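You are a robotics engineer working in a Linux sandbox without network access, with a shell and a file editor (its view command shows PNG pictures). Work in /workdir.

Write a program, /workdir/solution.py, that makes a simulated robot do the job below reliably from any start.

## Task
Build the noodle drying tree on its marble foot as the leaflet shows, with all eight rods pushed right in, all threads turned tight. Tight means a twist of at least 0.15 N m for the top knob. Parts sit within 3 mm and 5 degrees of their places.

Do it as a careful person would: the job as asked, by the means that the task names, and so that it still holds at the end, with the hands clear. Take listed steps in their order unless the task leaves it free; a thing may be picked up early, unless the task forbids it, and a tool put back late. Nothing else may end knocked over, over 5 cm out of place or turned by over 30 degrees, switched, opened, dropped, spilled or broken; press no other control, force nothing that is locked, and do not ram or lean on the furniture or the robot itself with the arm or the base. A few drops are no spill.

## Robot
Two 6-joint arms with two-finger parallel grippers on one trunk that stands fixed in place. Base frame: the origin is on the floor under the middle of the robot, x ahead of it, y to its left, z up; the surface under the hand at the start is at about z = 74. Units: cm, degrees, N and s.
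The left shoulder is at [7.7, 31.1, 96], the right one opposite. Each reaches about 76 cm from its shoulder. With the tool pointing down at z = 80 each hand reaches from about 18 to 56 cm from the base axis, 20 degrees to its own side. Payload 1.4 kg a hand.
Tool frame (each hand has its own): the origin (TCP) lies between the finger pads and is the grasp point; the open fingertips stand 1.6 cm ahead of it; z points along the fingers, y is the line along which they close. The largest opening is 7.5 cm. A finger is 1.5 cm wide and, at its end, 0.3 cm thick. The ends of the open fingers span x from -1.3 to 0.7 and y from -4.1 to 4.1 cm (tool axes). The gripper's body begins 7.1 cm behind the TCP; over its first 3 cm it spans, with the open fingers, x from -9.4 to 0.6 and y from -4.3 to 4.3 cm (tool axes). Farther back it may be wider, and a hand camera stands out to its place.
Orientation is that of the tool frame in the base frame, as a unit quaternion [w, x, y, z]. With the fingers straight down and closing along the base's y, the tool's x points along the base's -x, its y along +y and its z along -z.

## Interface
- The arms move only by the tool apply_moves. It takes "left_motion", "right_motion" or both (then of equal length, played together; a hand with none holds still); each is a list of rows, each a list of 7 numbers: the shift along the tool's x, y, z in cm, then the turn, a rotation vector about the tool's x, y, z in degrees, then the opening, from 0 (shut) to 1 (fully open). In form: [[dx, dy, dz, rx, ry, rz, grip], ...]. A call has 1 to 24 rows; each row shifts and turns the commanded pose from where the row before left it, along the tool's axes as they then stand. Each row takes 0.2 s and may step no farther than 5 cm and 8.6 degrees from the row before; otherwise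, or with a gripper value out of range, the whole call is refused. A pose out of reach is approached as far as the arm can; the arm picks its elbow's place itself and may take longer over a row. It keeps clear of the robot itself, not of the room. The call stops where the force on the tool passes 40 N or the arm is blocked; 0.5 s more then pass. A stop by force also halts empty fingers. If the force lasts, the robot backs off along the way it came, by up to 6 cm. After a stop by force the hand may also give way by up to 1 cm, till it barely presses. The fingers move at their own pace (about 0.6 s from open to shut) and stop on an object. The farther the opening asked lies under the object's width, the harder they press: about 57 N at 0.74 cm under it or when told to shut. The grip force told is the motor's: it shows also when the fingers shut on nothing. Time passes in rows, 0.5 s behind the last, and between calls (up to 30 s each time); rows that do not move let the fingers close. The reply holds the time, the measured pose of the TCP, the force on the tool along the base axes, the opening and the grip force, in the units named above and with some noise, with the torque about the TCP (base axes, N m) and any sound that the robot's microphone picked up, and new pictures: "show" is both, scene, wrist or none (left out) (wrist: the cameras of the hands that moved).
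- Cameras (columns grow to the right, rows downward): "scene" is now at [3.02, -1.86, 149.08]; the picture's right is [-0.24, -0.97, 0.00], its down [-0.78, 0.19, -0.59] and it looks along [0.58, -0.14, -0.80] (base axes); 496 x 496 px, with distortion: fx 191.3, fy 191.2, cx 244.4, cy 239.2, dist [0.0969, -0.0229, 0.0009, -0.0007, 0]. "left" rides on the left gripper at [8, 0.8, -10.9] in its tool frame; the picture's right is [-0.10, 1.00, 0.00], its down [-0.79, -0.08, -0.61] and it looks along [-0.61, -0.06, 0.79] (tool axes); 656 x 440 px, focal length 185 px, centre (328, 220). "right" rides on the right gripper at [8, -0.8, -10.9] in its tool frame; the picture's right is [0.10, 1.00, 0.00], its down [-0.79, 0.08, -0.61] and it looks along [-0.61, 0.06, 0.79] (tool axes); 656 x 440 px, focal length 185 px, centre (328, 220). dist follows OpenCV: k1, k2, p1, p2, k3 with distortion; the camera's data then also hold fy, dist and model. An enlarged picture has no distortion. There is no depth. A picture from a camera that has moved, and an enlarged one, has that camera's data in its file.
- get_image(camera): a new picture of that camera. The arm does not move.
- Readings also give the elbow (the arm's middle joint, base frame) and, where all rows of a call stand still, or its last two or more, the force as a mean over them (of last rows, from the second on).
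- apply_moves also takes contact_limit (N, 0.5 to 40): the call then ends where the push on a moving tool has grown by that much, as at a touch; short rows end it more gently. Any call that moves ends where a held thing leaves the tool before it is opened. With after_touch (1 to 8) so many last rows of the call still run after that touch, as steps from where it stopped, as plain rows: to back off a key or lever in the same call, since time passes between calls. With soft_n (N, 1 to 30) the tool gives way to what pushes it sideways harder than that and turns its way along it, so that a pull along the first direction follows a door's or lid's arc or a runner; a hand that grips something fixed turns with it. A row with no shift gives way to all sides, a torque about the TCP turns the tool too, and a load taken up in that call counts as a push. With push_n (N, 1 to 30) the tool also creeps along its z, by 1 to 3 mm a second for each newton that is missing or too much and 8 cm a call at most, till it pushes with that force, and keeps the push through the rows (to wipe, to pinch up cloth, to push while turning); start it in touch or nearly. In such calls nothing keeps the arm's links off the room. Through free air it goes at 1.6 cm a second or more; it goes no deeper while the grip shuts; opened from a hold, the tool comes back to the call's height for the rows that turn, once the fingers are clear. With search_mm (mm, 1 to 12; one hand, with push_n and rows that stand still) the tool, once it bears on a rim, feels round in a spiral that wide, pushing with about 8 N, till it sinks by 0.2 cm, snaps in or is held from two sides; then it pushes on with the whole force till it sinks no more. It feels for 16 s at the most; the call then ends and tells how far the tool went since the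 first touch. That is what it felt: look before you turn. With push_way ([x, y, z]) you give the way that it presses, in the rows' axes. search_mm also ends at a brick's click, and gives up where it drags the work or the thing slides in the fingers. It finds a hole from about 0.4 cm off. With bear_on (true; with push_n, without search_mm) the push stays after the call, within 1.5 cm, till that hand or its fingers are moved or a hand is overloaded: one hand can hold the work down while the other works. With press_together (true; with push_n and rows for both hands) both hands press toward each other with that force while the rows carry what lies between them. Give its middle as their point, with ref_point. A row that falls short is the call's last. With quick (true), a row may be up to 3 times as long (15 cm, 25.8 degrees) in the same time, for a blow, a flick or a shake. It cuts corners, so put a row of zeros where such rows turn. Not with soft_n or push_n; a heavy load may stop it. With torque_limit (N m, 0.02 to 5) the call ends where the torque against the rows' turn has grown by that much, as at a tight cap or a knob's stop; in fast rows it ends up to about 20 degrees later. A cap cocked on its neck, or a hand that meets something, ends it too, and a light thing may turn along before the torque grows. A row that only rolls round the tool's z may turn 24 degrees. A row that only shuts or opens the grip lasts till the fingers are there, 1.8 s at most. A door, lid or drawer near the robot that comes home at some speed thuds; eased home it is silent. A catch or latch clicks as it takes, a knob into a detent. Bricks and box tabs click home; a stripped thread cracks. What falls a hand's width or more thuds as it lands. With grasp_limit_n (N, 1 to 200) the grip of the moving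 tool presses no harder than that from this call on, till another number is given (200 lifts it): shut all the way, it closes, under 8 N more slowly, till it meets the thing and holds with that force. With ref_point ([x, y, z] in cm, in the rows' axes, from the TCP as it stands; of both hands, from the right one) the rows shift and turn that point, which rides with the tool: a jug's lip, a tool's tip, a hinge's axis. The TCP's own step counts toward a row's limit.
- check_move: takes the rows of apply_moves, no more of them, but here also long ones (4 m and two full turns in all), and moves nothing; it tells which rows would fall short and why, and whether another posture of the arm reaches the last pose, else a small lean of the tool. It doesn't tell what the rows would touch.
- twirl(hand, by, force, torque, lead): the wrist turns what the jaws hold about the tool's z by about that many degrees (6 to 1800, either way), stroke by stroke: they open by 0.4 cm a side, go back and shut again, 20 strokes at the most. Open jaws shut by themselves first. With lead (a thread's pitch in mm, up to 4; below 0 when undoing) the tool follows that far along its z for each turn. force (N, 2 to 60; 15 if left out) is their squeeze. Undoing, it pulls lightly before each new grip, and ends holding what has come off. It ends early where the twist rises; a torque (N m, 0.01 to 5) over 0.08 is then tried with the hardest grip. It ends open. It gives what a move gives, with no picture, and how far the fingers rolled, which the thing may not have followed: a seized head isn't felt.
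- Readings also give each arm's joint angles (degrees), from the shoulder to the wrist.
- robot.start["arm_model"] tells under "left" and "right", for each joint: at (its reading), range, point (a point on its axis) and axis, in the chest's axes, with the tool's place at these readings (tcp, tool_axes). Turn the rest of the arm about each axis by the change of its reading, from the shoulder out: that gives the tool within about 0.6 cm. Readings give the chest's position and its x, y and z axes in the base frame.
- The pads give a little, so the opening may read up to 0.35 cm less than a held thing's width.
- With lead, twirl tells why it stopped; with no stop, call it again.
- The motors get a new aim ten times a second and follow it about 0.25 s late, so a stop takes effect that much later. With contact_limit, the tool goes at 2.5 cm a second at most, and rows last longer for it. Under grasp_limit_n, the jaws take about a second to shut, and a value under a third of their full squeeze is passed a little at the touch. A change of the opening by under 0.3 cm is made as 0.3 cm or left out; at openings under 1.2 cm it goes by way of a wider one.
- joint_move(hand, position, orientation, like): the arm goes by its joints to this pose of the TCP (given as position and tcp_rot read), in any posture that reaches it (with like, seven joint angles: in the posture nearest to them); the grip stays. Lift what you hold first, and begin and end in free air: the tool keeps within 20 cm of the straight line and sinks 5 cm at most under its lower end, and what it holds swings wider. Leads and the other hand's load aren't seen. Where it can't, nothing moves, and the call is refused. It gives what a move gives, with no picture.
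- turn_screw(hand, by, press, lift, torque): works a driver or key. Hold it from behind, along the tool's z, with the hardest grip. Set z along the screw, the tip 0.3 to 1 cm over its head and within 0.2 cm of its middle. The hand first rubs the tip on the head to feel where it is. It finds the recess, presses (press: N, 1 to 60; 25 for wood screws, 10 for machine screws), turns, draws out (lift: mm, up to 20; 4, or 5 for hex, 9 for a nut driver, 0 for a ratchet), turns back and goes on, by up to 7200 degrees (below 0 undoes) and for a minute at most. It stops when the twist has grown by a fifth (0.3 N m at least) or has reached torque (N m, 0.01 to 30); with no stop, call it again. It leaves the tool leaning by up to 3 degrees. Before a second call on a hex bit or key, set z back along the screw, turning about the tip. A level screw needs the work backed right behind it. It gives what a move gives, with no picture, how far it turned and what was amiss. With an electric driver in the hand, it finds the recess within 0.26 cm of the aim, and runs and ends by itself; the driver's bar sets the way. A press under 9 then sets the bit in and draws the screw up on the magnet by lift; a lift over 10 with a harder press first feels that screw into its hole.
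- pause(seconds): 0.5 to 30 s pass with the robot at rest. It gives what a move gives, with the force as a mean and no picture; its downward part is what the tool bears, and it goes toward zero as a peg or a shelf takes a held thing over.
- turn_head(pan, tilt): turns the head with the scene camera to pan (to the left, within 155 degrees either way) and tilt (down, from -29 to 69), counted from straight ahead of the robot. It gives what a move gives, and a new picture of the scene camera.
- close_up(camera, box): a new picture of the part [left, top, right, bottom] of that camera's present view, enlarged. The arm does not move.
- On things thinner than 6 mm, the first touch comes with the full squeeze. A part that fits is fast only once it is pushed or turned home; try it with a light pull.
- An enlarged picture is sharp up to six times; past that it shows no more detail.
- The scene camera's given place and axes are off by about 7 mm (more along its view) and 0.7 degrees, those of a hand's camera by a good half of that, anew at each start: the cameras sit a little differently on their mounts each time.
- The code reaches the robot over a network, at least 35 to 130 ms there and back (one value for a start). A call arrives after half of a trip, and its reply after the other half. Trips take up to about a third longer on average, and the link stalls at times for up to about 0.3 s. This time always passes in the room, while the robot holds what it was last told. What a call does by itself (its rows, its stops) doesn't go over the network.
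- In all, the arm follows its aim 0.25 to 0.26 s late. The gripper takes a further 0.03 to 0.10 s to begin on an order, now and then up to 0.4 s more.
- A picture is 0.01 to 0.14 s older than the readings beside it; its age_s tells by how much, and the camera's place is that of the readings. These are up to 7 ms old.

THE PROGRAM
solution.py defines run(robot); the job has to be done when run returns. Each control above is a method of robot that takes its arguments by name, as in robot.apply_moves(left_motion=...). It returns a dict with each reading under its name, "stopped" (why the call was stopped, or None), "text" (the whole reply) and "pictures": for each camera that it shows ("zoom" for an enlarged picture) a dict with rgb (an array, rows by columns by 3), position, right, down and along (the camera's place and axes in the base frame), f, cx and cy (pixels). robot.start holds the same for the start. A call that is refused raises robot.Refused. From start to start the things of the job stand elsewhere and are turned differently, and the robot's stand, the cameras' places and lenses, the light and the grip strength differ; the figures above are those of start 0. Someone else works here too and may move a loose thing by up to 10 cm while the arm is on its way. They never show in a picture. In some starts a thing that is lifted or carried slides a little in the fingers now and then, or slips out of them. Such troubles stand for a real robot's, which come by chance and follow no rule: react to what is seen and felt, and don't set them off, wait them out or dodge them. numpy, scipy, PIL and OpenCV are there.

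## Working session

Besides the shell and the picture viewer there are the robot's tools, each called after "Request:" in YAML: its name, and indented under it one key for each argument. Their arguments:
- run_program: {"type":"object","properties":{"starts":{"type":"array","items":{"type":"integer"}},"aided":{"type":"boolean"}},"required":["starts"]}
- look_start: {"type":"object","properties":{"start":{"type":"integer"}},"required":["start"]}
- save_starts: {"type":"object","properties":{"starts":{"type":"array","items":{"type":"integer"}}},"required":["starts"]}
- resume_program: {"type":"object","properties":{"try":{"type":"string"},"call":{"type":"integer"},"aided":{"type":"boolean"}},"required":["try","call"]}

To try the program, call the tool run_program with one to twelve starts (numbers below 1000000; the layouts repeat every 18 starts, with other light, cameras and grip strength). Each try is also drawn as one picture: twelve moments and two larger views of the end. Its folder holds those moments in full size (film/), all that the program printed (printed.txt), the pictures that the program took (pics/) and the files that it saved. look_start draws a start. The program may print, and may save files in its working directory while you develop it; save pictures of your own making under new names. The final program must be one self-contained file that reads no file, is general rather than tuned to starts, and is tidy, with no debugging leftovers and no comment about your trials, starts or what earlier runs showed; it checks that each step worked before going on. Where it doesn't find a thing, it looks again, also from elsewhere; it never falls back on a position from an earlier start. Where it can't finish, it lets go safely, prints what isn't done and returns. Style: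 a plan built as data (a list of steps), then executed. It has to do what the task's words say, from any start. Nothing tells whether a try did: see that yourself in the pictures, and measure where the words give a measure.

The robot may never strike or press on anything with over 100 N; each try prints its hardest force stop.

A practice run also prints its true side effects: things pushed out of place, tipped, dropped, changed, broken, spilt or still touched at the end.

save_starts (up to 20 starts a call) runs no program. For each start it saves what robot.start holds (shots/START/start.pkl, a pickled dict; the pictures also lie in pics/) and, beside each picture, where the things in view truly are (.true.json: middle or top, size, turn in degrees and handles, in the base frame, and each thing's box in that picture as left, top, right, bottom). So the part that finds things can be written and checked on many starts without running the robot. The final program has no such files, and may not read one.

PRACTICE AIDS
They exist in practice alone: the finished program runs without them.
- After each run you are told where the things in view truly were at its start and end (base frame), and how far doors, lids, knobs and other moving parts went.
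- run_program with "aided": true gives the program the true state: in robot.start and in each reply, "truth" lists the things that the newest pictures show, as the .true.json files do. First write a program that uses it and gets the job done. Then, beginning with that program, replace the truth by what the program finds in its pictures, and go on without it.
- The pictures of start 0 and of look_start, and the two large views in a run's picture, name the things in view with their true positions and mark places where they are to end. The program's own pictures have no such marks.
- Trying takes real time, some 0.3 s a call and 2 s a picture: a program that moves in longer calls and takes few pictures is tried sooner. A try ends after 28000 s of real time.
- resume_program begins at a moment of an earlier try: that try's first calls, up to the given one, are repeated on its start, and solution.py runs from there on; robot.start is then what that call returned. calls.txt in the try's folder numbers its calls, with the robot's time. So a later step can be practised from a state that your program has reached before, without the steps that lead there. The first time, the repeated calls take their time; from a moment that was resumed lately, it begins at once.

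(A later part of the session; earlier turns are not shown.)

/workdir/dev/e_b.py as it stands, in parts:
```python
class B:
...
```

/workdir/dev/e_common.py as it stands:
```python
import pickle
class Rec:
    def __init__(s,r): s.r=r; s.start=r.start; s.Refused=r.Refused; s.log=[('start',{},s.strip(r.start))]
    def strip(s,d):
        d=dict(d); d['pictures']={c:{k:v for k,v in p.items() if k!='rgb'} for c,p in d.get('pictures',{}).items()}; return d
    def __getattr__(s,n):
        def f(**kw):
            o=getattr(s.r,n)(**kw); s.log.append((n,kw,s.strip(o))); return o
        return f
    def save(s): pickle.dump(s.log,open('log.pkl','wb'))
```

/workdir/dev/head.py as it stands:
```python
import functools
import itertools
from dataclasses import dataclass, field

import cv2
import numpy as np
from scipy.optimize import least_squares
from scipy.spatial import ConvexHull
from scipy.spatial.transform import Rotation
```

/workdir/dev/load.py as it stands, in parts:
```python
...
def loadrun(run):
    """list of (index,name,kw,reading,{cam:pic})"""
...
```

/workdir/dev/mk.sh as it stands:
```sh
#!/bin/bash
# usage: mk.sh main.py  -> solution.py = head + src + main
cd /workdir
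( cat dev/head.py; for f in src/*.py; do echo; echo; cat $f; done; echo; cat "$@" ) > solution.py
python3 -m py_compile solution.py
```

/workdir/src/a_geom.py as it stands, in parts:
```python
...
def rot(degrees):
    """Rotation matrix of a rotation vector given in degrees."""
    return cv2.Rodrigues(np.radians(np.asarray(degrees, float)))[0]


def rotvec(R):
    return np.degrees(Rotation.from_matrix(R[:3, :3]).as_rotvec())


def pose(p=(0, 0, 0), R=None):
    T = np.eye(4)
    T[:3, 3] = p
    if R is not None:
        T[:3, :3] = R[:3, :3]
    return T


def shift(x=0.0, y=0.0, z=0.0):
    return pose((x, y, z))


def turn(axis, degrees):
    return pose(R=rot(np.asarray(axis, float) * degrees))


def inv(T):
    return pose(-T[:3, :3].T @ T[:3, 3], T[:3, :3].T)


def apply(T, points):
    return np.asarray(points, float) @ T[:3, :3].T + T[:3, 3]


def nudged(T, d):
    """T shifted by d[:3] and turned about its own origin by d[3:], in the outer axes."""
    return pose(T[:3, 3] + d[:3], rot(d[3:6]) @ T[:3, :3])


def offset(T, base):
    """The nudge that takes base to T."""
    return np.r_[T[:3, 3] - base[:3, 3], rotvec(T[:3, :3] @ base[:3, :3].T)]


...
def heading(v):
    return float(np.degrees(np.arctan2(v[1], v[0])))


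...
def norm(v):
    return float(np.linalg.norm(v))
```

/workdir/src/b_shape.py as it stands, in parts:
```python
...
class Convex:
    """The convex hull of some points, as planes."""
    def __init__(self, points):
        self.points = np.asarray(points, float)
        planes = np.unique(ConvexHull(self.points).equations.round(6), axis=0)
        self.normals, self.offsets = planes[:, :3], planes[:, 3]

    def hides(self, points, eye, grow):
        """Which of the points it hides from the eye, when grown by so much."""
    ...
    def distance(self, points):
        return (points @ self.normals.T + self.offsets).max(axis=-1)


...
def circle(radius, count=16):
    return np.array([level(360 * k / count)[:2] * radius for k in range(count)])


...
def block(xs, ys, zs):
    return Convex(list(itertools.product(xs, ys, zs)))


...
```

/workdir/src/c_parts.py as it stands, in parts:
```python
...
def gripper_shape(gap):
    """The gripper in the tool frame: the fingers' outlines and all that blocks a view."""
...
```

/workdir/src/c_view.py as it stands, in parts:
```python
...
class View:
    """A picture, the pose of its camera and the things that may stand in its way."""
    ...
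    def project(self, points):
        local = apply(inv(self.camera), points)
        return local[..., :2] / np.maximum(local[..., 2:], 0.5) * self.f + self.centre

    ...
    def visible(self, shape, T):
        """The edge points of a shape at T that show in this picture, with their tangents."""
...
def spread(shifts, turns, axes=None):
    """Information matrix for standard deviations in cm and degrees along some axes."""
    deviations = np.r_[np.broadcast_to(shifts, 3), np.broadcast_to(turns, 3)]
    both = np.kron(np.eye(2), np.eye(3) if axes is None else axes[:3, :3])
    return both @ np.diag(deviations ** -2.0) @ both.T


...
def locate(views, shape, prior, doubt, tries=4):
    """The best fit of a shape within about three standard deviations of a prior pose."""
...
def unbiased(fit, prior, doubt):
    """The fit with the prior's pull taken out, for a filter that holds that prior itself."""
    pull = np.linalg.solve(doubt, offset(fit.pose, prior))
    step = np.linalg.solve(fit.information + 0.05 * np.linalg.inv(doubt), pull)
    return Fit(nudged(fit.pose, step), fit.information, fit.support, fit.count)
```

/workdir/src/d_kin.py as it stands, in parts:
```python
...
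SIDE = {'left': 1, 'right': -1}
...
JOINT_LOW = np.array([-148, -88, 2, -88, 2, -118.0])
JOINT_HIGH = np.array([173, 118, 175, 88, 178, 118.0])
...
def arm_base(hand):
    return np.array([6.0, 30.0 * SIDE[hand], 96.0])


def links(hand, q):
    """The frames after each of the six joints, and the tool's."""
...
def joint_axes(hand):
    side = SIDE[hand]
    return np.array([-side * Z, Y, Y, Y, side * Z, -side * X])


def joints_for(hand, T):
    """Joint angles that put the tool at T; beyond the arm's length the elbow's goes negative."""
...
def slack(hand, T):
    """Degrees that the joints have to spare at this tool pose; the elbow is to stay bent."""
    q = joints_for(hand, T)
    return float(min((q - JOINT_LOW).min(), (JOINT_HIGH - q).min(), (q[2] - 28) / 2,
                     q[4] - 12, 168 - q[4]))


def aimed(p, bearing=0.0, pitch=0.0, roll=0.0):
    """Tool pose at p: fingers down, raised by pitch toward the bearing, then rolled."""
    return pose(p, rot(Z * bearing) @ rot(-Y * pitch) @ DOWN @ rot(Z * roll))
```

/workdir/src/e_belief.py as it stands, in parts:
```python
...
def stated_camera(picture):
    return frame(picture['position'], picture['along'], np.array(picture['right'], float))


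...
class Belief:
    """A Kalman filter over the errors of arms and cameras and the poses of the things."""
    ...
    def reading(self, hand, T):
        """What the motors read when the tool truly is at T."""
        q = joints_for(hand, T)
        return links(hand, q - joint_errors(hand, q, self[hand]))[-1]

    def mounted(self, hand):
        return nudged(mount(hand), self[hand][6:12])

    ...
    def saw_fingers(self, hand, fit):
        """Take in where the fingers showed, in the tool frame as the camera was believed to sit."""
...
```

```bash
cd /workdir; cat > src/f_plan.py <<'E'
# ---------------------------------------------------------------- room for the arms

ARM_SOLIDS = [(1, block((-4.5, 4.5), (-5.5, 5.5), (0, 31))), (2, block((-4, 28), (-4.5, 4.5), (0.5, 10.5))),
              (3, block((-4, 11), (-4.5, 4.5), (-4, 7.5)))]
CAMERA_SOLIDS = [block((6.6, 10), (-2.2, 2.2), (-14, -10.6)), block((-2, 7), (-1.4, 1.4), (-13, -11.8))]


def surface_points(solids, spacing=1.0):
    """Points along the lines between each solid's corners."""
    points = []
    for solid in solids:
        for a, b in itertools.combinations(solid.points, 2):
            points.append(np.linspace(a, b, 2 + int(norm(b - a) / spacing)))
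    points = np.vstack(points)
    return points[np.unique((points / (0.7 * spacing)).round(), axis=0, return_index=True)[1]]


@functools.cache
def part_points(kind):
    return surface_points(SHAPES[kind].solids, 1.5 if kind == 'foot' else 0.6)


class Body:
    """An arm with its hand at one opening and what it holds, as convex pieces."""

    def __init__(self, hand, gap, load=None):
        self.hand = hand
        self.pieces = ARM_SOLIDS + [(6, s) for s in gripper_shape(round(gap, 1)).solids + CAMERA_SOLIDS]
        if load is not None:
            kind, grip = load
            self.pieces = self.pieces + [(6, Convex(apply(grip, SHAPES[kind].corners())))]
        self.reach = np.vstack([solid.points for link, solid in self.pieces if link == 6])

    def clearance(self, q, obstacles):
        frames = links(self.hand, q)
        least = apply(frames[6], self.reach)[:, 2].min() - TABLE
        local = {link: apply(inv(frames[link]), obstacles) for link in (1, 2, 3, 6)}
        for link, solid in self.pieces:
            points = local[link]
            near = points[np.all((points > solid.low - least) & (points < solid.high + least), axis=1)]
            if len(near):
                least = min(least, solid.distance(near).min())
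        return float(least)

    def points(self, q):
        frames = links(self.hand, q)
        return np.vstack([apply(frames[link], surface_points([solid], 2.5)) for link, solid in self.pieces])


def joint_steps(a, b, degrees):
    travel = np.abs(b - a) @ (1.6, 1.4, 1.2, 0.8, 0.7, 0.5)
    return np.linspace(a, b, 2 + int(travel / degrees))[1:]


def route(body, start, goal, obstacles, margin=2.5):
    """Corners of a free way in joint space, or None."""
    margins = [min(margin, body.clearance(q, obstacles) - 0.15) for q in (start, goal)]

    def free(a, b):
        for q in joint_steps(a, b, 2.5):
            near = [m + 0.08 * np.abs(q - end).sum() for m, end in zip(margins, (start, goal))]
            if body.clearance(q, obstacles) < min(margin, *near):
                return False
        return True

    if free(start, goal):
        return [start, goal]
    rng = np.random.default_rng(1)
    low = np.maximum(np.minimum(start, goal) - (25, 35, 35, 45, 45, 60), JOINT_LOW + (6, 6, 20, 6, 12, 6))
    high = np.minimum(np.maximum(start, goal) + (25, 15, 25, 35, 45, 60), JOINT_HIGH - (6, 6, 20, 6, 12, 6))
    trees = [[[start]], [[goal]]]
    for turn_number in range(1200):
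        own, other = trees[turn_number % 2], trees[1 - turn_number % 2]
        target = rng.uniform(low, high)
        branch = min(own, key=lambda way: norm(way[-1] - target))
        q = branch[-1] + (target - branch[-1]) * min(1, rng.uniform(8, 45) / norm(target - branch[-1]))
        if free(branch[-1], q):
            own.append(branch + [q])
            meeting = min(other, key=lambda way: norm(way[-1] - q))
            if free(q, meeting[-1]):
                way = own[-1] + meeting[::-1]
                return straightened(way[::-1] if turn_number % 2 else way, free)
    return None


def straightened(way, free):
    for _ in range(3):
        way = [way[0]] + [q for a, b in zip(way, way[1:]) for q in ((a + b) / 2, b)]
        kept, k = [way[0]], 0
        while k < len(way) - 1:
            k = next(j for j in range(len(way) - 1, k, -1) if j == k + 1 or free(way[k], way[j]))
            kept.append(way[k])
        way = kept
    return way
E
python3 - <<'E'
s=open('/workdir/src/b_shape.py').read()
s=s.replace("""        self.normals, self.offsets = planes[:, :3], planes[:, 3]
""","""        self.normals, self.offsets = planes[:, :3], planes[:, 3]
        self.low, self.high = self.points.min(axis=0), self.points.max(axis=0)
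""")
open('/workdir/src/b_shape.py','w').write(s)
E
cat > src/g_arm.py <<'E'
# ---------------------------------------------------------------- moving an arm

BASE_PLAY = 0.1


class Trouble(Exception):
    """A step did not work out."""


class Arm:
    """One arm, moved by true tool poses."""

    def __init__(self, cell, hand):
        self.cell, self.hand, self.belief = cell, hand, cell.belief
        self.opening, self.play, self.swing = 1.0, 0.0, None
        self.held = self.grip = None

    def read(self, reply):
        w, *xyz = reply[self.hand + '_tcp_rot']
        self.raw = pose(reply[self.hand + '_position'], Rotation.from_quat([*xyz, w]).as_matrix())
        self.gap = reply[self.hand + '_finger_gap']
        self.force = np.array(reply[self.hand + '_wrist_force'], float)
        self.torque = np.array(reply[self.hand + '_ft_torque'], float)
        swing = -SIDE[self.hand] * joints_for(self.hand, self.raw)[0]
        if self.swing is not None:
            self.play = float(np.clip(self.play - (swing - self.swing), -BASE_PLAY, BASE_PLAY))
        self.swing = swing

    def with_play(self, T):
        base = pose(arm_base(self.hand))
        return base @ turn(Z, self.play) @ inv(base) @ T

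    @property
    def tool(self):
        return self.belief.tool(self.hand, self.with_play(self.raw))

    @property
    def joints(self):
        return joints_for(self.hand, self.tool)

    def body(self, gap=None):
        load = (kind_of(self.held), self.grip) if self.held else None
        return Body(self.hand, self.gap if gap is None else gap, load)

    def spare(self, T):
        """Degrees that the motors have to spare with the tool truly at T."""
        return min(slack(self.hand, T) + 4, slack(self.hand, self.belief.reading(self.hand, T)))

    def rows(self, poses, step=3.5, degrees=8.0):
        """Rows that lead the tool through true poses, on straight lines between them."""
        rows, here = [], self.belief.reading(self.hand, self.tool)
        for T in poses:
            goal = self.belief.reading(self.hand, T)
            d = offset(goal, here)
            count = int(max(norm(d[:3]) / step, norm(d[3:]) / degrees)) + 1
            marks = [nudged(here, d * k / count) for k in range(count + 1)]
            for a, b in zip(marks, marks[1:]):
                D = inv(a) @ b
                rows.append([*map(float, D[:3, 3]), *map(float, rotvec(D)), self.opening])
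            here = goal
        return rows

    def send(self, rows, **options):
        for k in range(0, len(rows), 24):
            reply = self.cell.call('apply_moves', **{self.hand + '_motion': rows[k:k + 24]}, **options)
            if reply['stopped']:
                break
        return reply

    def still(self, count=1, **options):
        return self.send([[0.0] * 6 + [self.opening]] * count, **options)

    def move(self, *poses, step=3.5, degrees=8.0, **options):
        return self.send(self.rows(poses, step, degrees), **options)

    def move_by(self, d, **options):
        return self.move(pose(d) @ self.tool, **options)

    def settle(self, T, point=(0, 0, 0), within=0.1, tries=4):
        """Go to T nearby and make up for the joints' friction until a point of the tool is there."""
        for _ in range(tries):
            d = offset(T @ pose(point), self.tool @ pose(point))
            if norm(d[:3]) < within and norm(d[3:]) < 0.7:
                break
            self.move(T, step=1.5)

    def set_gap(self, gap, **options):
        self.opening = float(np.clip(gap / OPEN, 0, 1))
        return self.still(**options)

    def travel(self, T, ignore=(), margin=2.5):
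        """Go to T on a way that keeps clear of everything known."""
        body = self.body(max(self.gap, self.opening * OPEN))
        way = route(body, self.joints, joints_for(self.hand, T), self.cell.obstacles(self, ignore), margin)
        if way is None:
            raise Trouble(f'no free way for the {self.hand} arm')
        poses = [self.tool]
        for a, b in zip(way, way[1:]):
            fine = [links(self.hand, q)[-1] for q in joint_steps(a, b, 1.0)]
            for this, following in zip(fine, fine[1:] + [None]):
                d = offset(following, poses[-1]) if following is not None else np.full(6, np.inf)
                if norm(d[:3]) > 3.3 or norm(d[3:]) > 7.8:
                    poses.append(this)
        reply = self.move(*poses[1:], step=4.5, degrees=8.5)
        if reply['stopped'] or norm(offset(T, self.tool)[:3]) > 2.5:
            raise Trouble(f'the {self.hand} arm was held up: {reply["stopped"]}')


def kind_of(name):
    return name.rstrip(' 0123456789')
E
cat > src/h_cell.py <<'E'
# ---------------------------------------------------------------- the robot and its cameras

PICTURE = {'left': (656, 440), 'right': (656, 440)}
HAND_FOCUS = 185.3


class Cell:
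    """The robot together with what it knows of the things around it."""

    def __init__(self, robot):
        self.robot, self.belief = robot, Belief()
        self.arms = {hand: Arm(self, hand) for hand in SIDE}
        self.things, self.furniture = set(), np.zeros((0, 3))
        self.lenses = dict(robot.start['pictures'])
        for arm in self.arms.values():
            arm.read(robot.start)

    def call(self, control, **arguments):
        reply = getattr(self.robot, control)(**arguments)
        if 'left_position' in reply:
            for arm in self.arms.values():
                arm.read(reply)
        return reply

    def other(self, arm):
        return next(a for a in self.arms.values() if a is not arm)

    def place(self, name, T, information):
        self.things.add(name)
        self.belief.put(name, T, np.linalg.inv(information))

    def obstacles(self, arm, ignore=()):
        other = self.other(arm)
        points = [self.furniture, other.body().points(other.joints)]
        points += [apply(self.belief[name], part_points(kind_of(name)))
                   for name in sorted(self.things) if name not in ignore]
        return np.vstack(points)

    def screens(self, source, camera, skip):
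        """What may hide a thing from a camera."""
        screens = [(SHAPES[kind_of(n)], self.belief[n], 0.1) for n in self.things if n not in skip]
        for arm in self.arms.values():
            own = arm.hand == source
            tool = camera @ inv(self.belief.mounted(source)) if own else arm.tool
            screens.append((gripper_shape(round(arm.gap, 1)), tool, 0.12 if own else 0.5))
            if arm.held and arm.held not in skip:
                screens.append((SHAPES[kind_of(arm.held)], tool @ arm.grip, 0.12 if own else 0.4))
        return screens

    def camera(self, source):
        if source == 'scene':
            return self.belief.camera(source, stated_camera(self.lenses[source]))
        return self.arms[source].tool @ self.belief.mounted(source)

    def snap(self, source, points, margin=1.0):
        """An enlarged picture that takes in these points and a margin around them."""
        lens = self.lenses[source]
        view = View(lens, self.camera(source))
        pixels = view.project(points)
        if source == 'scene':
            k1, k2 = lens['dist'][:2]
            r2 = (((pixels - view.centre) / view.f) ** 2).sum(axis=1, keepdims=True)
            pixels = view.centre + (pixels - view.centre) * (1 + k1 * r2 + k2 * r2 ** 2)
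        border = margin * view.f / np.linalg.norm(points - view.camera[:3, 3], axis=1).min()
        low, high = np.maximum(pixels.min(axis=0) - border, 0), np.minimum(pixels.max(axis=0) + border, view.size)
        half = view.size * np.clip(((high - low) / view.size).max(), 1 / 6, 1) / 2
        middle = np.clip((low + high) / 2, half, view.size - half)
        box = [int(round(v)) for v in (*(middle - half), *(middle + half))]
        picture = self.call('close_up', camera=source, box=box)['pictures']['zoom']
        stated = stated_camera(picture)
        return Shot(source, picture, stated if source == 'scene' else self.arms[source].with_play(stated))

    def view(self, shot, skip=()):
        camera = self.belief.camera(shot.source, shot.stated)
        return View(shot.picture, camera, self.screens(shot.source, camera, skip))

    def measure(self, shot, name, least=0.4):
        """Fit a standing thing in a picture and, if it is there, take that in."""
        prior, doubt = self.belief[name], 2 * self.belief.doubt(shot.source, shot.stated, name)
        view = self.view(shot, [name])
        fit = locate([view], SHAPES[kind_of(name)], prior, doubt)
        self.note(view, name, fit, prior)
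        if fit.support < least or fit.count < 12:
            return False
        self.belief.saw(shot.source, shot.stated, name, unbiased(fit, prior, doubt))
        return True

    def look(self, source, name, margin=1.5):
        corners = apply(self.belief[name], SHAPES[kind_of(name)].corners())
        return self.measure(self.snap(source, corners, margin), name)

    def calibrate_hand(self, arm):
        """Find how a hand's camera sits on its mount from where the open fingers show."""
        tips = np.array([(0.6, y, z) for y in (-5.5, 5.5) for z in (-3.5, 1.6)])
        shot = self.snap(arm.hand, apply(arm.tool, tips))
        view, doubt = View(shot.picture, self.belief.mounted(arm.hand)), np.linalg.inv(spread(0.35, 0.3))
        fit = locate([view], gripper_shape(round(arm.gap, 1)), np.eye(4), doubt)
        if fit.support > 0.6:
            self.belief.saw_fingers(arm.hand, unbiased(fit, np.eye(4), doubt))
        return fit.support > 0.6

    def note(self, view, name, fit, prior):
        pass


@dataclass
class Shot:
    source: str
    picture: dict
    stated: np.ndarray
E
cat > dev/e_dbg.py <<'E'
import pickle,traceback,time
np.set_printoptions(precision=2,suppress=True,linewidth=200)
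_n=[0]
def _note(self,view,name,fit,prior):
    _n[0]+=1
    im=view.rgb.copy()
    sh=SHAPES[kind_of(name)]
    for T,c in ((prior,(255,0,255)),(fit.pose,(0,255,255))):
        for u in view.project(apply(T,view.visible(sh,T)[0])):
            cv2.circle(im,tuple(np.round(u*16).astype(int).tolist()),12,c,-1,cv2.LINE_AA,4)
    cv2.putText(im,f'{_n[0]} {name} {fit.support:.2f} c{len(self.robot.log)-1}',(5,20),0,.6,(255,255,0),2)
    cv2.imwrite(f'fit_{_n[0]:03d}.jpg',im[...,::-1],[1,88])
    LOG(f'  fit{_n[0]} c{len(self.robot.log)-1} {name} sup {fit.support:.2f} n {fit.count} d',offset(fit.pose,prior))
Cell.note=_note
_log=open('dbg.txt','w')
def LOG(*a): print(*a,file=_log,flush=True)
def extra(r): return [l for l in r['text'].split('\n') if not l.startswith(('left_','right_','time','chest','head','left joints','right joints'))]
def show(arm,tag,r=None):
    LOG(f'c{len(arm.cell.robot.log)-1}',tag,arm.hand,'p',arm.tool[:3,3],'F',arm.force,'gap',arm.gap,*( [r['stopped'],extra(r)] if r else []))
E
cat > dev/e3.py <<'E'
def main(robot):
    c=Cell(robot);R=c.arms['right'];L=c.arms['left'];B=c.belief
    c.place('foot',pose([48.9,-7.3,77.2],rot(Z*-95)),spread((1,1,.05),(.05,.05,2)))
    LOG(c.calibrate_hand(R));F=B['foot'][:3,3];be=heading(F-arm_base('right'))
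    for d,pit,roll in (((-3,-2,14),20,0),((-2,0,10),25,50),((0,-3,10),25,-50),((0,0,5),15,0)):
        R.travel(aimed(F+d,be,pit,roll));c.look('right','foot')
    # stiffness on the foot's top
    R.set_gap(0);F=B['foot'][:3,3]
    R.move(aimed(F+(-4,0,3),be,15));r=R.move_by((0,0,-3),contact_limit=5);show(R,'touch',r)
    for k in range(4):
        r=R.send([[.0,0,.4,0,0,0,0]]);show(R,'press',r);LOG(R.joints)
    for k in range(5):
        r=R.send([[.0,0,-.5,0,0,0,0]]);show(R,'unpress',r)
    R.move_by((0,0,2))
    T=aimed(F,be,15);T=pose(F+(0,0,1)-apply(T,(0,0,1.6)))@T
    R.move(T);R.settle(T)
    r=R.move_by((0,0,-2.2),contact_limit=6);show(R,'in',r)
    for k in range(12):
        D=R.tool[:3,:3].T@np.array([-1.,0,0]);r=R.send([[*D,0,0,0,0]]);show(R,'pull',r);LOG(R.joints)
    for k in range(3):
        D=R.tool[:3,:3].T@np.array([.5,0,0]);r=R.send([[*D,0,0,0,0]]);show(R,'back',r)
    R.move_by((0,0,6));R.set_gap(7.5)
    robot.get_image(camera='right')
def run(robot):
    robot=Rec(robot)
    try: main(robot)
    except Exception: traceback.print_exc(file=_log);_log.flush()
    robot.save()
E
python3 - <<'E'
s=open('/workdir/dev/e3.py').read();i=s.index('def run')
open('/workdir/dev/e3.py','w').write(s[:i]);open('/workdir/dev/e_dbg.py','a').write(s[i:])
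E
dev/mk.sh dev/e_common.py dev/e_dbg.py dev/e3.py
```

```text
(no output)
```

Request:
run_program:
  starts: [0]

```text
start 0: the program ran to its end; ended at 47 s after 46 calls; force stops 0; side effects: none; picture: runs/008_start0/film.png
truly, at the start (base frame, cm): marble foot middle [48.9, -7.3, 75.6], turned -95.0 degrees; noodle post middle [53.1, -34.9, 76.2], turned -95.0 degrees; dark hub middle [36.0, -29.0, 76.3], turned 134.0 degrees; hub spacer middle [34.2, -48.2, 76.7], turned -55.0 degrees; red hub middle [31.3, -39.2, 76.3], turned -179.0 degrees; drying rod middle [32.1, 20.7, 76.3], turned -5.0 degrees; drying rod middle [35.5, 20.4, 76.3], turned -5.0 degrees; drying rod middle [38.9, 20.1, 76.3], turned -5.0 degrees; drying rod middle [42.3, 19.8, 76.3], turned -5.0 degrees; drying rod middle [45.7, 19.6, 76.3], turned -5.0 degrees; drying rod middle [49.1, 19.3, 76.3], turned -5.0 degrees; drying rod middle [52.5, 19.0, 76.3], turned -5.0 degrees; drying rod middle [55.8, 18.7, 76.3], turned -5.0 degrees; lifting stick middle [47.6, -33.6, 76.3], turned 142.0 degrees; top knob middle [48.1, -45.8, 76.7], turned -169.0 degrees; post board middle [43.1, -35.1, 74.9], turned -91.0 degrees
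truly, at the end (base frame, cm): marble foot middle [48.8, -7.3, 75.6], turned -95.0 degrees; noodle post middle [53.1, -34.9, 76.2], turned -95.0 degrees; dark hub middle [36.0, -29.0, 76.3], turned 134.0 degrees; red hub middle [31.3, -39.2, 76.3], turned -179.0 degrees; drying rod middle [32.1, 20.7, 76.3], turned -5.0 degrees; drying rod middle [35.5, 20.4, 76.3], turned -5.0 degrees; drying rod middle [38.9, 20.1, 76.3], turned -5.0 degrees; drying rod middle [42.3, 19.8, 76.3], turned -5.0 degrees; drying rod middle [45.7, 19.6, 76.3], turned -5.0 degrees; drying rod middle [49.1, 19.3, 76.3], turned -5.0 degrees; drying rod middle [52.5, 19.0, 76.3], turned -5.0 degrees; drying rod middle [55.8, 18.7, 76.3], turned -5.0 degrees; lifting stick middle [47.6, -33.6, 76.3], turned 142.0 degrees; top knob middle [48.1, -45.8, 76.7], turned -169.0 degrees; post board middle [43.1, -35.1, 74.9], turned -91.0 degrees; rod board middle [44.0, 19.7, 75.1], turned -95.0 degrees
```

```bash
cd /workdir; cat $(ls -d runs/* | tail -1)/dbg.txt
```

```text
True
  fit1 c3 foot sup 0.78 n 340 d [-0.65 -0.72 -1.05 -1.96  0.99  1.88]
  fit2 c5 foot sup 0.83 n 379 d [-0.04  0.11 -0.05 -0.28  0.26 -0.18]
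  fit3 c7 foot sup 0.82 n 391 d [-0.03  0.18 -0.01  0.04  0.19  0.13]
  fit4 c9 foot sup 0.87 n 267 d [0.08 0.04 0.12 0.09 0.04 0.02]
c12 touch right p [45.32 -6.77 78.99] F [0.6 1.1 2. ] gap 0.0 stopped in row 1 (right hand): the force on the tool changed by as much as was asked; the commanded pose now lies on the row's line, as far along as the tool got ["stopped in row 1 (right hand): the force on the tool changed by as much as was asked; the commanded pose now lies on the row's line, as far along as the tool got"]
c13 press right p [45.26 -6.78 78.95] F [-0.6 -0.6  1.3] gap 0.0 None []
[30.61 45.86 83.97 35.09 90.63  2.4 ]
c14 press right p [45.27 -6.78 78.94] F [-2.2 -1.3  3.5] gap 0.0 None []
[30.61 46.11 83.52 35.54 90.67  2.39]
c15 press right p [45.27 -6.77 78.91] F [-2.7 -1.2  5.3] gap 0.0 None []
[30.61 46.25 83.35 35.69 90.63  2.37]
c16 press right p [45.25 -6.72 78.89] F [-2.6 -1.2  7.2] gap 0.0 None []
[30.69 46.49 82.9  36.14 90.71  2.42]
c17 unpress right p [45.28 -6.7  78.93] F [-1.8 -1.9  4. ] gap 0.0 None []
c18 unpress right p [45.28 -6.71 79.  ] F [1.5 0.4 1.2] gap 0.0 None []
c19 unpress right p [45.25 -6.73 79.03] F [ 1.1  0.2 -1.1] gap 0.0 None []
c20 unpress right p [45.06 -6.82 79.08] F [1.2 0.4 0.2] gap 0.0 None []
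c21 unpress right p [44.96 -6.89 79.42] F [-0.3 -0.6 -0.2] gap 0.0 None []
c28 in right p [48.89 -6.97 77.64] F [-0.6 -0.1  0.8] gap 0.0 None []
c29 pull right p [48.58 -7.08 77.36] F [ 4.2  0.5 -0.6] gap 0.0 None []
[28.28 52.59 75.45 35.95 90.1   0.51]
c30 pull right p [48.53 -7.05 77.43] F [ 5.1  0.2 -0.1] gap 0.0 None []
[28.46 50.74 79.02 32.31 90.52  0.78]
c31 pull right p [48.38 -7.05 77.66] F [ 7.8  0.8 -1.9] gap 0.0 None []
[28.78 48.81 82.38 29.16 91.33  1.22]
c32 pull right p [48.13 -7.04 77.89] F [ 7.9  0.9 -1.6] gap 0.0 None []
[29.17 47.04 85.38 26.54 92.07  1.6 ]
c33 pull right p [47.82 -7.01 78.28] F [ 6.7  0.6 -2.4] gap 0.0 None []
[29.65 45.12 88.25 24.24 93.    2.15]
c34 pull right p [46.72 -6.88 78.94] F [3.3 0.6 4. ] gap 0.0 None []
[30.48 42.5  91.39 23.51 93.24  2.81]
c35 pull right p [44.73 -6.67 79.02] F [4.8 2.  2.4] gap 0.0 None []
[31.71 40.53 94.35 24.24 92.77  3.8 ]
c36 pull right p [43.5  -6.77 79.01] F [3.1 0.6 2.2] gap 0.0 None []
[32.3  38.89 97.16 23.67 92.56  4.48]
c37 pull right p [42.18 -6.89 79.05] F [2.6 1.1 1.7] gap 0.0 None []
[ 33.09  37.08 100.14  23.1   92.74   5.15]
c38 pull right p [40.13 -7.2  78.59] F [ 0.7 -0.7  0.7] gap 0.0 None []
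[ 34.06  35.77 103.31  23.47  92.38   6.11]
c39 pull right p [38.11 -7.67 78.05] F [ 1.7  1.2 -0.7] gap 0.0 None []
[ 34.92  34.96 105.94  24.4   92.08   6.85]
c40 pull right p [37.04 -7.73 78.11] F [-0.1 -0.8 -0.7] gap 0.0 None []
[ 35.75  33.39 108.48  23.55  92.23   7.65]
c41 back right p [37.45 -7.43 78.41] F [-0.4 -0.2 -0.2] gap 0.0 None []
c42 back right p [37.92 -7.34 78.41] F [-0.1 -1.2 -0.1] gap 0.0 None []
c43 back right p [38.46 -7.22 78.38] F [-1.  -0.6  0.4] gap 0.0 None []
```

```bash
cd /workdir; cat > dev/t12.py <<'E'
exec(open('/workdir/dev/load.py').read())
def rp(d,h):
    q=d[h+'_tcp_rot']; return pose(d[h+'_position'],Rotation.from_quat([*q[1:],q[0]]).as_matrix())
def jac(h,q):
    L=links(h,q);J=np.zeros((6,6))
    for j in range(6):
        a=L[j][:3,:3]@joint_axes(h)[j];J[:3,j]=np.cross(a,L[6][:3,3]-L[j][:3,3])/100;J[3:,j]=a
    return J
for run,lo,hi in (('runs/008_start0',12,44),('runs/006_start13',1,180)):
    R=loadrun(run);h='right';C=rp(R[lo][3],h);E=[];Tq=[]
    for i,n,kw,d,pics in R[lo+1:hi]:
        if n!='apply_moves' or h+'_motion' not in kw: continue
        for r in kw[h+'_motion']: C=C@pose(r[:3],rot(r[3:6]))
        q=joints_for(h,rp(d,h));e=joints_for(h,C)-q
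        tau=-jac(h,q).T@np.r_[d[h+'_wrist_force'],d[h+'_ft_torque']];E.append(e);Tq.append(tau)
        if 28<i<36 and lo>1: print(i,e,tau)
    E=np.array(E);Tq=np.array(Tq)
    for j in range(6):
        p=np.polyfit(np.radians(E[:,j]),Tq[:,j],1);print(j,p,np.std(Tq[:,j]-np.polyval(p,np.radians(E[:,j]))),E[:,j].std())
E
python3 dev/t12.py
```

```text
29 [ 0.057 -0.748  1.273 -0.126 -0.293 -0.011] [ 0.708  0.406  1.163  0.894 -0.232  0.096]
30 [ 0.431 -0.839  1.342  1.836 -0.577  0.263] [ 1.061  0.749  1.535  1.053 -0.319  0.096]
31 [ 0.688 -0.791  1.424  3.452 -1.236  0.38 ] [ 1.38   0.493  2.125  1.715 -0.47   0.176]
32 [ 0.901 -0.874  1.678  4.686 -1.828  0.568] [ 1.383  0.618  2.246  1.715 -0.449  0.145]
33 [ 1.028 -0.78   1.912  5.724 -2.604  0.61 ] [ 1.311  0.072  1.66   1.425 -0.434  0.065]
34 [ 0.831  0.034  1.729  5.3   -2.679  0.558] [ 0.5    2.371  2.271  1.    -0.281  0.085]
35 [ 0.255  0.242  1.596  3.475 -2.044  0.203] [ 0.313  1.946  2.565  1.377 -0.196  0.066]
0 [62.216  0.189] 0.2392891097198591 0.35856976146729014
1 [40.126  0.583] 0.6558398366453058 0.646120901494077
2 [79.201 -0.58 ] 0.45979928788877544 0.6176173299759262
3 [14.576  0.176] 0.39997569318220827 2.3755768739664824
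4 [ 7.734 -0.02 ] 0.11220388591449079 0.7953245546135466
5 [5.725 0.036] 0.036388533234167304 0.3231515225857114
0 [4.366 0.002] 0.25415016873785584 0.1474264765955194
1 [-10.429  -0.044] 0.3173183277373061 0.36846948552840003
2 [18.459 -0.082] 0.5082317280525407 0.44246519006228086
3 [-9.252 -0.078] 0.37563629214531524 0.4033453662529575
4 [ 0.352 -0.009] 0.09255314874826347 0.2070422825281379
5 [1.19  0.002] 0.05653407967102879 0.2738738115871951
```

```bash
cd /workdir; python3 - <<'E'
s=open('/workdir/src/d_kin.py').read()
s+='''

def jacobian(hand, q, point):
    """Motion of a point that rides with the tool, in metres and radians, per radian of each joint."""
    frames = np.array(links(hand, q)[:6])
    axes = np.einsum('kij,kj->ki', frames[:, :3, :3], joint_axes(hand))
    return np.hstack([np.cross(axes, point - frames[:, :3, 3]) / 100, axes]).T
'''
open('/workdir/src/d_kin.py','w').write(s)
s=open('/workdir/src/g_arm.py').read()
a=s.index("    def rows(self");b=s.index("    def set_gap")
s=s[:a]+'''    def aim_for(self, T, force=None, point=None, torque=(0, 0, 0)):
        """The command under which the tool rests at T while it exerts a force at a point."""
        q = joints_for(self.hand, self.belief.reading(self.hand, T))
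        if force is not None:
            rates = jacobian(self.hand, joints_for(self.hand, T), T[:3, 3] if point is None else point)
            q = q + np.degrees(rates.T @ np.r_[force, torque] / STIFFNESS)
        return links(self.hand, q)[-1]

    def load(self, point=None):
        """The force and torque that the tool exerts, told by how far the joints have given way."""
        q = joints_for(self.hand, self.raw)
        torques = STIFFNESS * np.radians(joints_for(self.hand, self.command) - q)
        rates = jacobian(self.hand, self.joints, self.tool[:3, 3] if point is None else point)
        return np.linalg.lstsq(rates.T, torques, rcond=None)[0]

    def rows(self, commands, step=3.5, degrees=8.0):
        """Rows that lead the command through these poses, on straight lines between them."""
        rows = []
        for goal in commands:
            d = offset(goal, self.command)
            count = int(max(norm(d[:3]) / step, norm(d[3:]) / degrees)) + 1
            marks = [nudged(self.command, d * k / count) for k in range(count + 1)]
            for a, b in zip(marks, marks[1:]):
                D = inv(a) @ b
                rows.append([*map(float, D[:3, 3]), *map(float, rotvec(D)), self.opening])
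            self.command = goal
        return rows

    def drive(self, commands, step=3.5, degrees=8.0, **options):
        rows = self.rows(commands, step, degrees)
        for k in range(0, len(rows), 24):
            reply = self.cell.call('apply_moves', **{self.hand + '_motion': rows[k:k + 24]}, **options)
            if reply['stopped'] or 'out of reach' in reply['text']:
                self.command = self.raw
                break
        return reply

    def still(self, count=1, **options):
        return self.drive([self.command] * count, **options)

    def move(self, *poses, **options):
        return self.drive([self.aim_for(T) for T in poses], **options)

    def move_by(self, d, **options):
        return self.move(pose(d) @ self.tool, **options)

    def settle(self, T, point=(0, 0, 0), within=0.1, tries=4):
        """Make up for the joints' friction until a point of the tool is where T puts it."""
        for _ in range(tries):
            d = offset(T @ pose(point), self.tool @ pose(point))
            if norm(d[:3]) < within and norm(d[3:]) < 0.7:
                break
            self.drive([self.aim_for(T) @ inv(self.aim_for(self.tool)) @ self.command], step=1.5)

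'''+s[b:]
s=s.replace("BASE_PLAY = 0.1\n","BASE_PLAY = 0.1\nSTIFFNESS = np.array([80, 80, 80, 15, 10, 10.0])\n")
s=s.replace("""        if self.swing is not None:
            self.play""","""        if self.swing is None:
            self.command = self.raw
        else:
            self.play""")
open('/workdir/src/g_arm.py','w').write(s)
E
cat > dev/e3.py <<'E'
def main(robot):
    c=Cell(robot);R=c.arms['right'];L=c.arms['left'];B=c.belief
    c.place('foot',pose([48.9,-7.3,77.2],rot(Z*-95)),spread((1,1,.05),(.05,.05,2)))
    LOG(c.calibrate_hand(R));F=B['foot'][:3,3];be=heading(F-arm_base('right'))
    for d,pit,roll in (((-3,-2,14),20,0),((-2,0,10),25,50),((0,0,5),15,0)):
        R.travel(aimed(F+d,be,pit,roll));c.look('right','foot')
    # grip between hole and right edge
    Fo=B['foot'];ex=Fo[:3,1];ey=-Fo[:3,0];F=Fo[:3,3];LOG(ex,ey)
    T=aimed(F-ey*4.37,heading(ex),20);T=pose(F-ey*4.37+ex*.3-apply(T,(0,0,1.6))+Z*1.0)@T
    R.move(T);R.settle(T);T=shift(z=-2.1)@T;R.move(T);show(R,'in');R.set_gap(0);show(R,'grip');R.still(2)
    base=R.command;q0=joints_for('right',base);data=[]
    for j,amp in enumerate((2,2,2,6,6,6)):
        for a in (1,2,1,0,-1,-2,-1,0):
            q=q0.copy();q[j]+=a*amp/2;R.drive([links('right',q)[-1]]*3)
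            data.append((j,q,joints_for('right',R.raw),R.force,R.torque,R.load()))
    pickle.dump(data,open('stiff.pkl','wb'))
    show(R,'done');T=R.tool
    for f in (6,9,12,14,16,18,20,22,24):
        R.drive([R.aim_for(R.tool if 0 else pose(R.tool[:3,3],T),(-f,0,0),F)],step=1);show(R,f'pull {f}');LOG(R.load())
        if R.tool[0,3]<T[0,3]-1.5: break
    for k in range(8):
        G=pose(np.r_[R.tool[0,3]-1,T[1:3,3]],T);R.drive([R.aim_for(G,(-f,0,0),apply(G@inv(T),F))],step=1);show(R,f'pull {f}');LOG(R.load())
    R.move(R.tool);R.set_gap(7.5);R.move_by((0,0,6))
    robot.get_image(camera='right')
E
dev/mk.sh dev/e_common.py dev/e_dbg.py dev/e3.py
```

```text
(no output)
```

Request:
run_program:
  starts: [0]

```text
start 0: the program ran to its end; ended at 127 s after 81 calls; force stops 0; side effects: none; picture: runs/009_start0/film.png
truly, at the start (base frame, cm): marble foot middle [48.9, -7.3, 75.6], turned -95.0 degrees; noodle post middle [53.1, -34.9, 76.2], turned -95.0 degrees; dark hub middle [36.0, -29.0, 76.3], turned 134.0 degrees; hub spacer middle [34.2, -48.2, 76.7], turned -55.0 degrees; red hub middle [31.3, -39.2, 76.3], turned -179.0 degrees; drying rod middle [32.1, 20.7, 76.3], turned -5.0 degrees; drying rod middle [35.5, 20.4, 76.3], turned -5.0 degrees; drying rod middle [38.9, 20.1, 76.3], turned -5.0 degrees; drying rod middle [42.3, 19.8, 76.3], turned -5.0 degrees; drying rod middle [45.7, 19.6, 76.3], turned -5.0 degrees; drying rod middle [49.1, 19.3, 76.3], turned -5.0 degrees; drying rod middle [52.5, 19.0, 76.3], turned -5.0 degrees; drying rod middle [55.8, 18.7, 76.3], turned -5.0 degrees; lifting stick middle [47.6, -33.6, 76.3], turned 142.0 degrees; top knob middle [48.1, -45.8, 76.7], turned -169.0 degrees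; post board middle [43.1, -35.1, 74.9], turned -91.0 degrees
truly, at the end (base frame, cm): marble foot middle [25.0, -7.9, 75.4], turned -90.0 degrees; noodle post middle [53.1, -34.9, 76.2], turned -95.0 degrees; dark hub middle [36.0, -29.0, 76.3], turned 134.0 degrees; hub spacer middle [34.2, -48.2, 76.7], turned -55.0 degrees; red hub middle [31.3, -39.2, 76.3], turned -179.0 degrees; drying rod middle [32.1, 20.7, 76.3], turned -5.0 degrees; drying rod middle [35.5, 20.4, 76.3], turned -5.0 degrees; drying rod middle [38.9, 20.1, 76.3], turned -5.0 degrees; drying rod middle [42.3, 19.8, 76.3], turned -5.0 degrees; drying rod middle [45.7, 19.6, 76.3], turned -5.0 degrees; drying rod middle [49.1, 19.3, 76.3], turned -5.0 degrees; drying rod middle [52.5, 19.0, 76.3], turned -5.0 degrees; drying rod middle [55.8, 18.7, 76.3], turned -5.0 degrees; lifting stick middle [47.6, -33.6, 76.3], turned 142.0 degrees; top knob middle [48.1, -45.8, 76.7], turned -169.0 degrees; post board middle [43.1, -35.1, 74.9], turned -91.0 degrees
```

```bash
cd /workdir; cat $(ls -d runs/* | tail -1)/dbg.txt; cat > dev/t13.py <<'E'
exec(open('/workdir/dev/load.py').read())
D=pickle.load(open(sorted(glob.glob('runs/*'))[-1]+'/stiff.pkl','rb'))
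for j in range(6):
    e=[];t=[]
    for jj,qc,q,F,M,l in D:
        if jj==j: e.append((qc-q)[j]);t.append(-(jacobian('right',q,links('right',q)[-1][:3,3]).T@np.r_[F,M])[j])
    print(j,np.polyfit(np.radians(e),t,1),np.round(e,2),np.round(t,2))
E
python3 dev/t13.py
```

```text
True
  fit1 c3 foot sup 0.77 n 340 d [-0.65 -0.75 -1.09 -1.94  0.99  1.86]
  fit2 c5 foot sup 0.83 n 330 d [-0.01  0.13 -0.   -0.22  0.26 -0.2 ]
  fit3 c7 foot sup 0.86 n 269 d [-0.    0.26  0.1  -0.01  0.07  0.28]
[ 1.   -0.05 -0.  ] [0.05 1.   0.  ]
c10 in right p [ 48.78 -11.06  77.9 ] F [-1.6 -0.5  0.2] gap 7.5
c11 grip right p [ 48.74 -11.1   77.9 ] F [0.4 0.3 2. ] gap 6.23
c60 done right p [ 48.8  -11.07  77.93] F [ 1.3 -0.7  0.5] gap 6.23
c61 pull 6 right p [ 48.48 -11.01  77.86] F [ 3.2 -0.8  0.9] gap 6.23
[-5.41 -0.27 -0.25  0.03  0.02  0.2 ]
c62 pull 9 right p [ 48.39 -10.99  77.83] F [ 7.2 -1.4  1.3] gap 6.23
[-13.41  -1.97  -0.37   0.47  -1.19   0.35]
c63 pull 12 right p [ 48.24 -10.93  77.78] F [ 6.9 -1.5  3.8] gap 6.26
[-8.77  1.64  0.35 -0.44  0.92  0.24]
c64 pull 14 right p [ 48.19 -10.88  77.8 ] F [10.9 -3.4  3.1] gap 6.23
[-13.36   0.79  -0.04  -0.22   0.24   0.33]
c65 pull 16 right p [ 48.63 -10.88  77.95] F [-0.3 -1.  -1.5] gap 6.23
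[0. 0. 0. 0. 0. 0.]
c66 pull 18 right p [ 48.56 -10.91  77.93] F [ 0.1 -1.5  0.1] gap 6.23
[0. 0. 0. 0. 0. 0.]
c67 pull 20 right p [ 48.17 -10.99  77.9 ] F [-1.  -1.1  0.2] gap 6.26
[0. 0. 0. 0. 0. 0.]
c68 pull 22 right p [ 47.66 -10.99  77.86] F [ 0.  -0.9  3. ] gap 6.26
[0. 0. 0. 0. 0. 0.]
c69 pull 24 right p [ 46.39 -10.95  77.82] F [-1.3 -1.6  1.7] gap 6.26
[0. 0. 0. 0. 0. 0.]
c70 pull 24 right p [ 43.76 -10.95  77.67] F [-2.2 -0.5  2. ] gap 6.26
[0. 0. 0. 0. 0. 0.]
c71 pull 24 right p [ 40.71 -11.01  77.63] F [-2.  -1.2  2.2] gap 6.26
[0. 0. 0. 0. 0. 0.]
c72 pull 24 right p [ 37.55 -11.03  77.54] F [-1.7 -1.2  1.1] gap 6.26
[0. 0. 0. 0. 0. 0.]
c73 pull 24 right p [ 34.22 -11.04  77.48] F [-1.6 -1.4  0.2] gap 6.26
[0. 0. 0. 0. 0. 0.]
c74 pull 24 right p [ 30.48 -11.17  77.39] F [-1.8 -2.2  1.9] gap 6.26
[0. 0. 0. 0. 0. 0.]
c75 pull 24 right p [ 27.29 -11.58  77.32] F [26.4  3.1  0.1] gap 6.26
[0. 0. 0. 0. 0. 0.]
c76 pull 24 right p [ 27.29 -11.58  77.32] F [26.   1.3  0.3] gap 6.26
[0. 0. 0. 0. 0. 0.]
c77 pull 24 right p [ 27.28 -11.57  77.32] F [27.2  1.3  0.2] gap 6.26
[0. 0. 0. 0. 0. 0.]
0 [76.142 -0.029] [ 0.69  1.66  0.74 -0.03 -0.8  -1.72 -0.81  0.02] [ 1.19  2.16  0.53  0.24 -1.22 -2.17 -1.45  0.17]
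1 [66.222  0.189] [ 1.21  2.32  1.32  0.49 -0.51 -1.51 -0.48  0.43] [ 1.86  2.62  1.68  0.96 -0.33 -1.8  -0.21  0.52]
2 [70.953 -0.051] [ 0.76  1.38  0.47 -0.31 -0.63 -0.81  0.09  0.  ] [ 1.4   1.27 -0.15 -0.5  -0.83 -1.56  0.41  0.72]
3 [9.343 0.093] [ 2.49  4.86  2.36 -0.35 -3.01 -5.92 -2.95 -0.03] [ 0.5   0.93  0.49  0.34 -0.68 -0.66 -0.49 -0.1 ]
4 [10.123  0.031] [ 2.65  5.55  2.67 -0.23 -2.76 -5.6  -2.75 -0.18] [ 0.54  1.11  0.29  0.02 -0.48 -0.91 -0.52  0.09]
5 [8.991 0.052] [ 2.79  5.68  2.74 -0.15 -2.85 -5.13 -2.28  0.4 ] [ 0.45  0.95  0.52  0.06 -0.43 -0.69 -0.39  0.14]
```

```bash
cd /workdir; cat > dev/txt.py <<'E'
import sys,pickle,glob
run=sys.argv[1] if not sys.argv[1].isdigit() else glob.glob(f'runs/{int(sys.argv[1]):03d}_*')[0]
log=pickle.load(open(run+'/log.pkl','rb'))
for i in range(int(sys.argv[2]),int(sys.argv[3])+1):
    n,kw,d=log[i]
    print(i,n,{k:(len(v),[round(x,2) for x in v[0]]) if 'motion' in k else v for k,v in kw.items()},d.get('time'),d['stopped'])
    h=sys.argv[4] if len(sys.argv)>4 else 'right'
    print('   ',d.get(h+'_joint angles'),[l for l in d['text'].split('\n') if not l.startswith(('left_','right_','time','chest','head','left joints','right joints'))])
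E
python3 dev/txt.py 9 63 69; python3 dev/txt.py 9 74 78
```

```text
63 apply_moves {'right_motion': (3, [0.67, -0.01, 0.04, 0.03, 1.29, -0.52, 0.0])} 78.4 None
    [25.5, 45.1, 0.0, 88.7, 28.7, 100.2, 25.1] []
64 apply_moves {'right_motion': (2, [0.7, 0.02, 0.07, 0.04, 1.28, -0.48, 0.0])} 79.4 None
    [25.5, 45.1, 0.0, 88.8, 28.7, 100.1, 25.0] []
65 apply_moves {'right_motion': (2, [0.65, 0.01, 0.04, 0.03, 1.3, -0.46, 0.0])} 81.0 stopped in row 2 (right hand): the arm was blocked; the commanded pose is now the measured one
    [25.3, 45.0, 0.0, 88.9, 27.8, 100.8, 25.3] ['stops so far: 1', 'stopped in row 2 (right hand): the arm was blocked; the commanded pose is now the measured one']
66 apply_moves {'right_motion': (12, [0.95, -0.08, -0.13, 0.07, 2.03, -0.75, 0.0])} 84.6 stopped in row 12 (right hand): the arm was blocked; the commanded pose is now the measured one
    [25.4, 44.9, 0.0, 88.9, 27.9, 100.8, 25.2] ['stops so far: 2', 'stopped in row 12 (right hand): the arm was blocked; the commanded pose is now the measured one']
67 apply_moves {'right_motion': (13, [0.96, -0.09, -0.15, 0.06, 2.06, -0.75, 0.0])} 88.3 stopped in row 13 (right hand): the arm was blocked; the commanded pose is now the measured one
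    [25.6, 44.7, 0.0, 89.3, 28.3, 100.5, 24.6] ['stops so far: 3', 'stopped in row 13 (right hand): the arm was blocked; the commanded pose is now the measured one']
68 apply_moves {'right_motion': (14, [0.97, -0.09, -0.16, 0.05, 2.06, -0.69, 0.0])} 92.3 stopped in row 14 (right hand): the arm was blocked; the commanded pose is now the measured one
    [25.7, 44.3, 0.0, 90.0, 28.6, 100.1, 24.2] ['stops so far: 4', 'stopped in row 14 (right hand): the arm was blocked; the commanded pose is now the measured one']
69 apply_moves {'right_motion': (16, [0.92, -0.09, -0.16, 0.06, 1.92, -0.6, 0.0])} 96.7 stopped in row 16 (right hand): the arm was blocked; the commanded pose is now the measured one
    [26.3, 43.0, 0.0, 92.4, 28.7, 99.5, 24.2] ['stops so far: 5', 'stopped in row 16 (right hand): the arm was blocked; the commanded pose is now the measured one']
74 apply_moves {'right_motion': (16, [0.94, -0.19, -0.2, 0.19, 1.61, -0.46, 0.0])} 119.1 stopped in row 16 (right hand): the arm was blocked; the commanded pose is now the measured one
    [37.6, 22.7, 0.0, 128.8, 17.3, 99.2, 33.5] ['stops so far: 10', 'stopped in row 16 (right hand): the arm was blocked; the commanded pose is now the measured one']
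75 apply_moves {'right_motion': (16, [0.9, -0.21, -0.2, 0.24, 1.52, -0.43, 0.0])} 122.5 None
    [40.2, 19.6, 0.0, 133.9, 17.4, 98.6, 35.9] ["right hand out of reach, approached as far as the arm can: row 14 (row 14: the arm would meet the robot's body; short by 0.9 cm and 2.0 degrees)", 'stops so far: 10']
76 apply_moves {'right_motion': (15, [0.91, -0.21, -0.18, 0.26, 1.44, -0.43, 0.0])} 123.4 None
    [40.2, 19.6, 0.0, 133.9, 17.4, 98.6, 35.9] ["right hand out of reach, approached as far as the arm can: row 1 (row 1: the arm would meet the robot's body; short by 0.9 cm and 2.0 degrees)", 'stops so far: 10']
77 apply_moves {'right_motion': (15, [0.91, -0.21, -0.19, 0.26, 1.44, -0.43, 0.0])} 124.2 None
    [40.2, 19.6, 0.0, 133.9, 17.4, 98.6, 35.9] ["right hand out of reach, approached as far as the arm can: row 1 (row 1: the arm would meet the robot's body; short by 0.8 cm and 1.0 degrees)", 'stops so far: 10']
78 apply_moves {'right_motion': (1, [-0.03, -0.03, 0.0, 0.0, -0.01, 0.1, 0.0])} 125.1 None
    [40.2, 19.6, 0.0, 133.9, 17.4, 98.6, 35.9] ['stops so far: 10']
```

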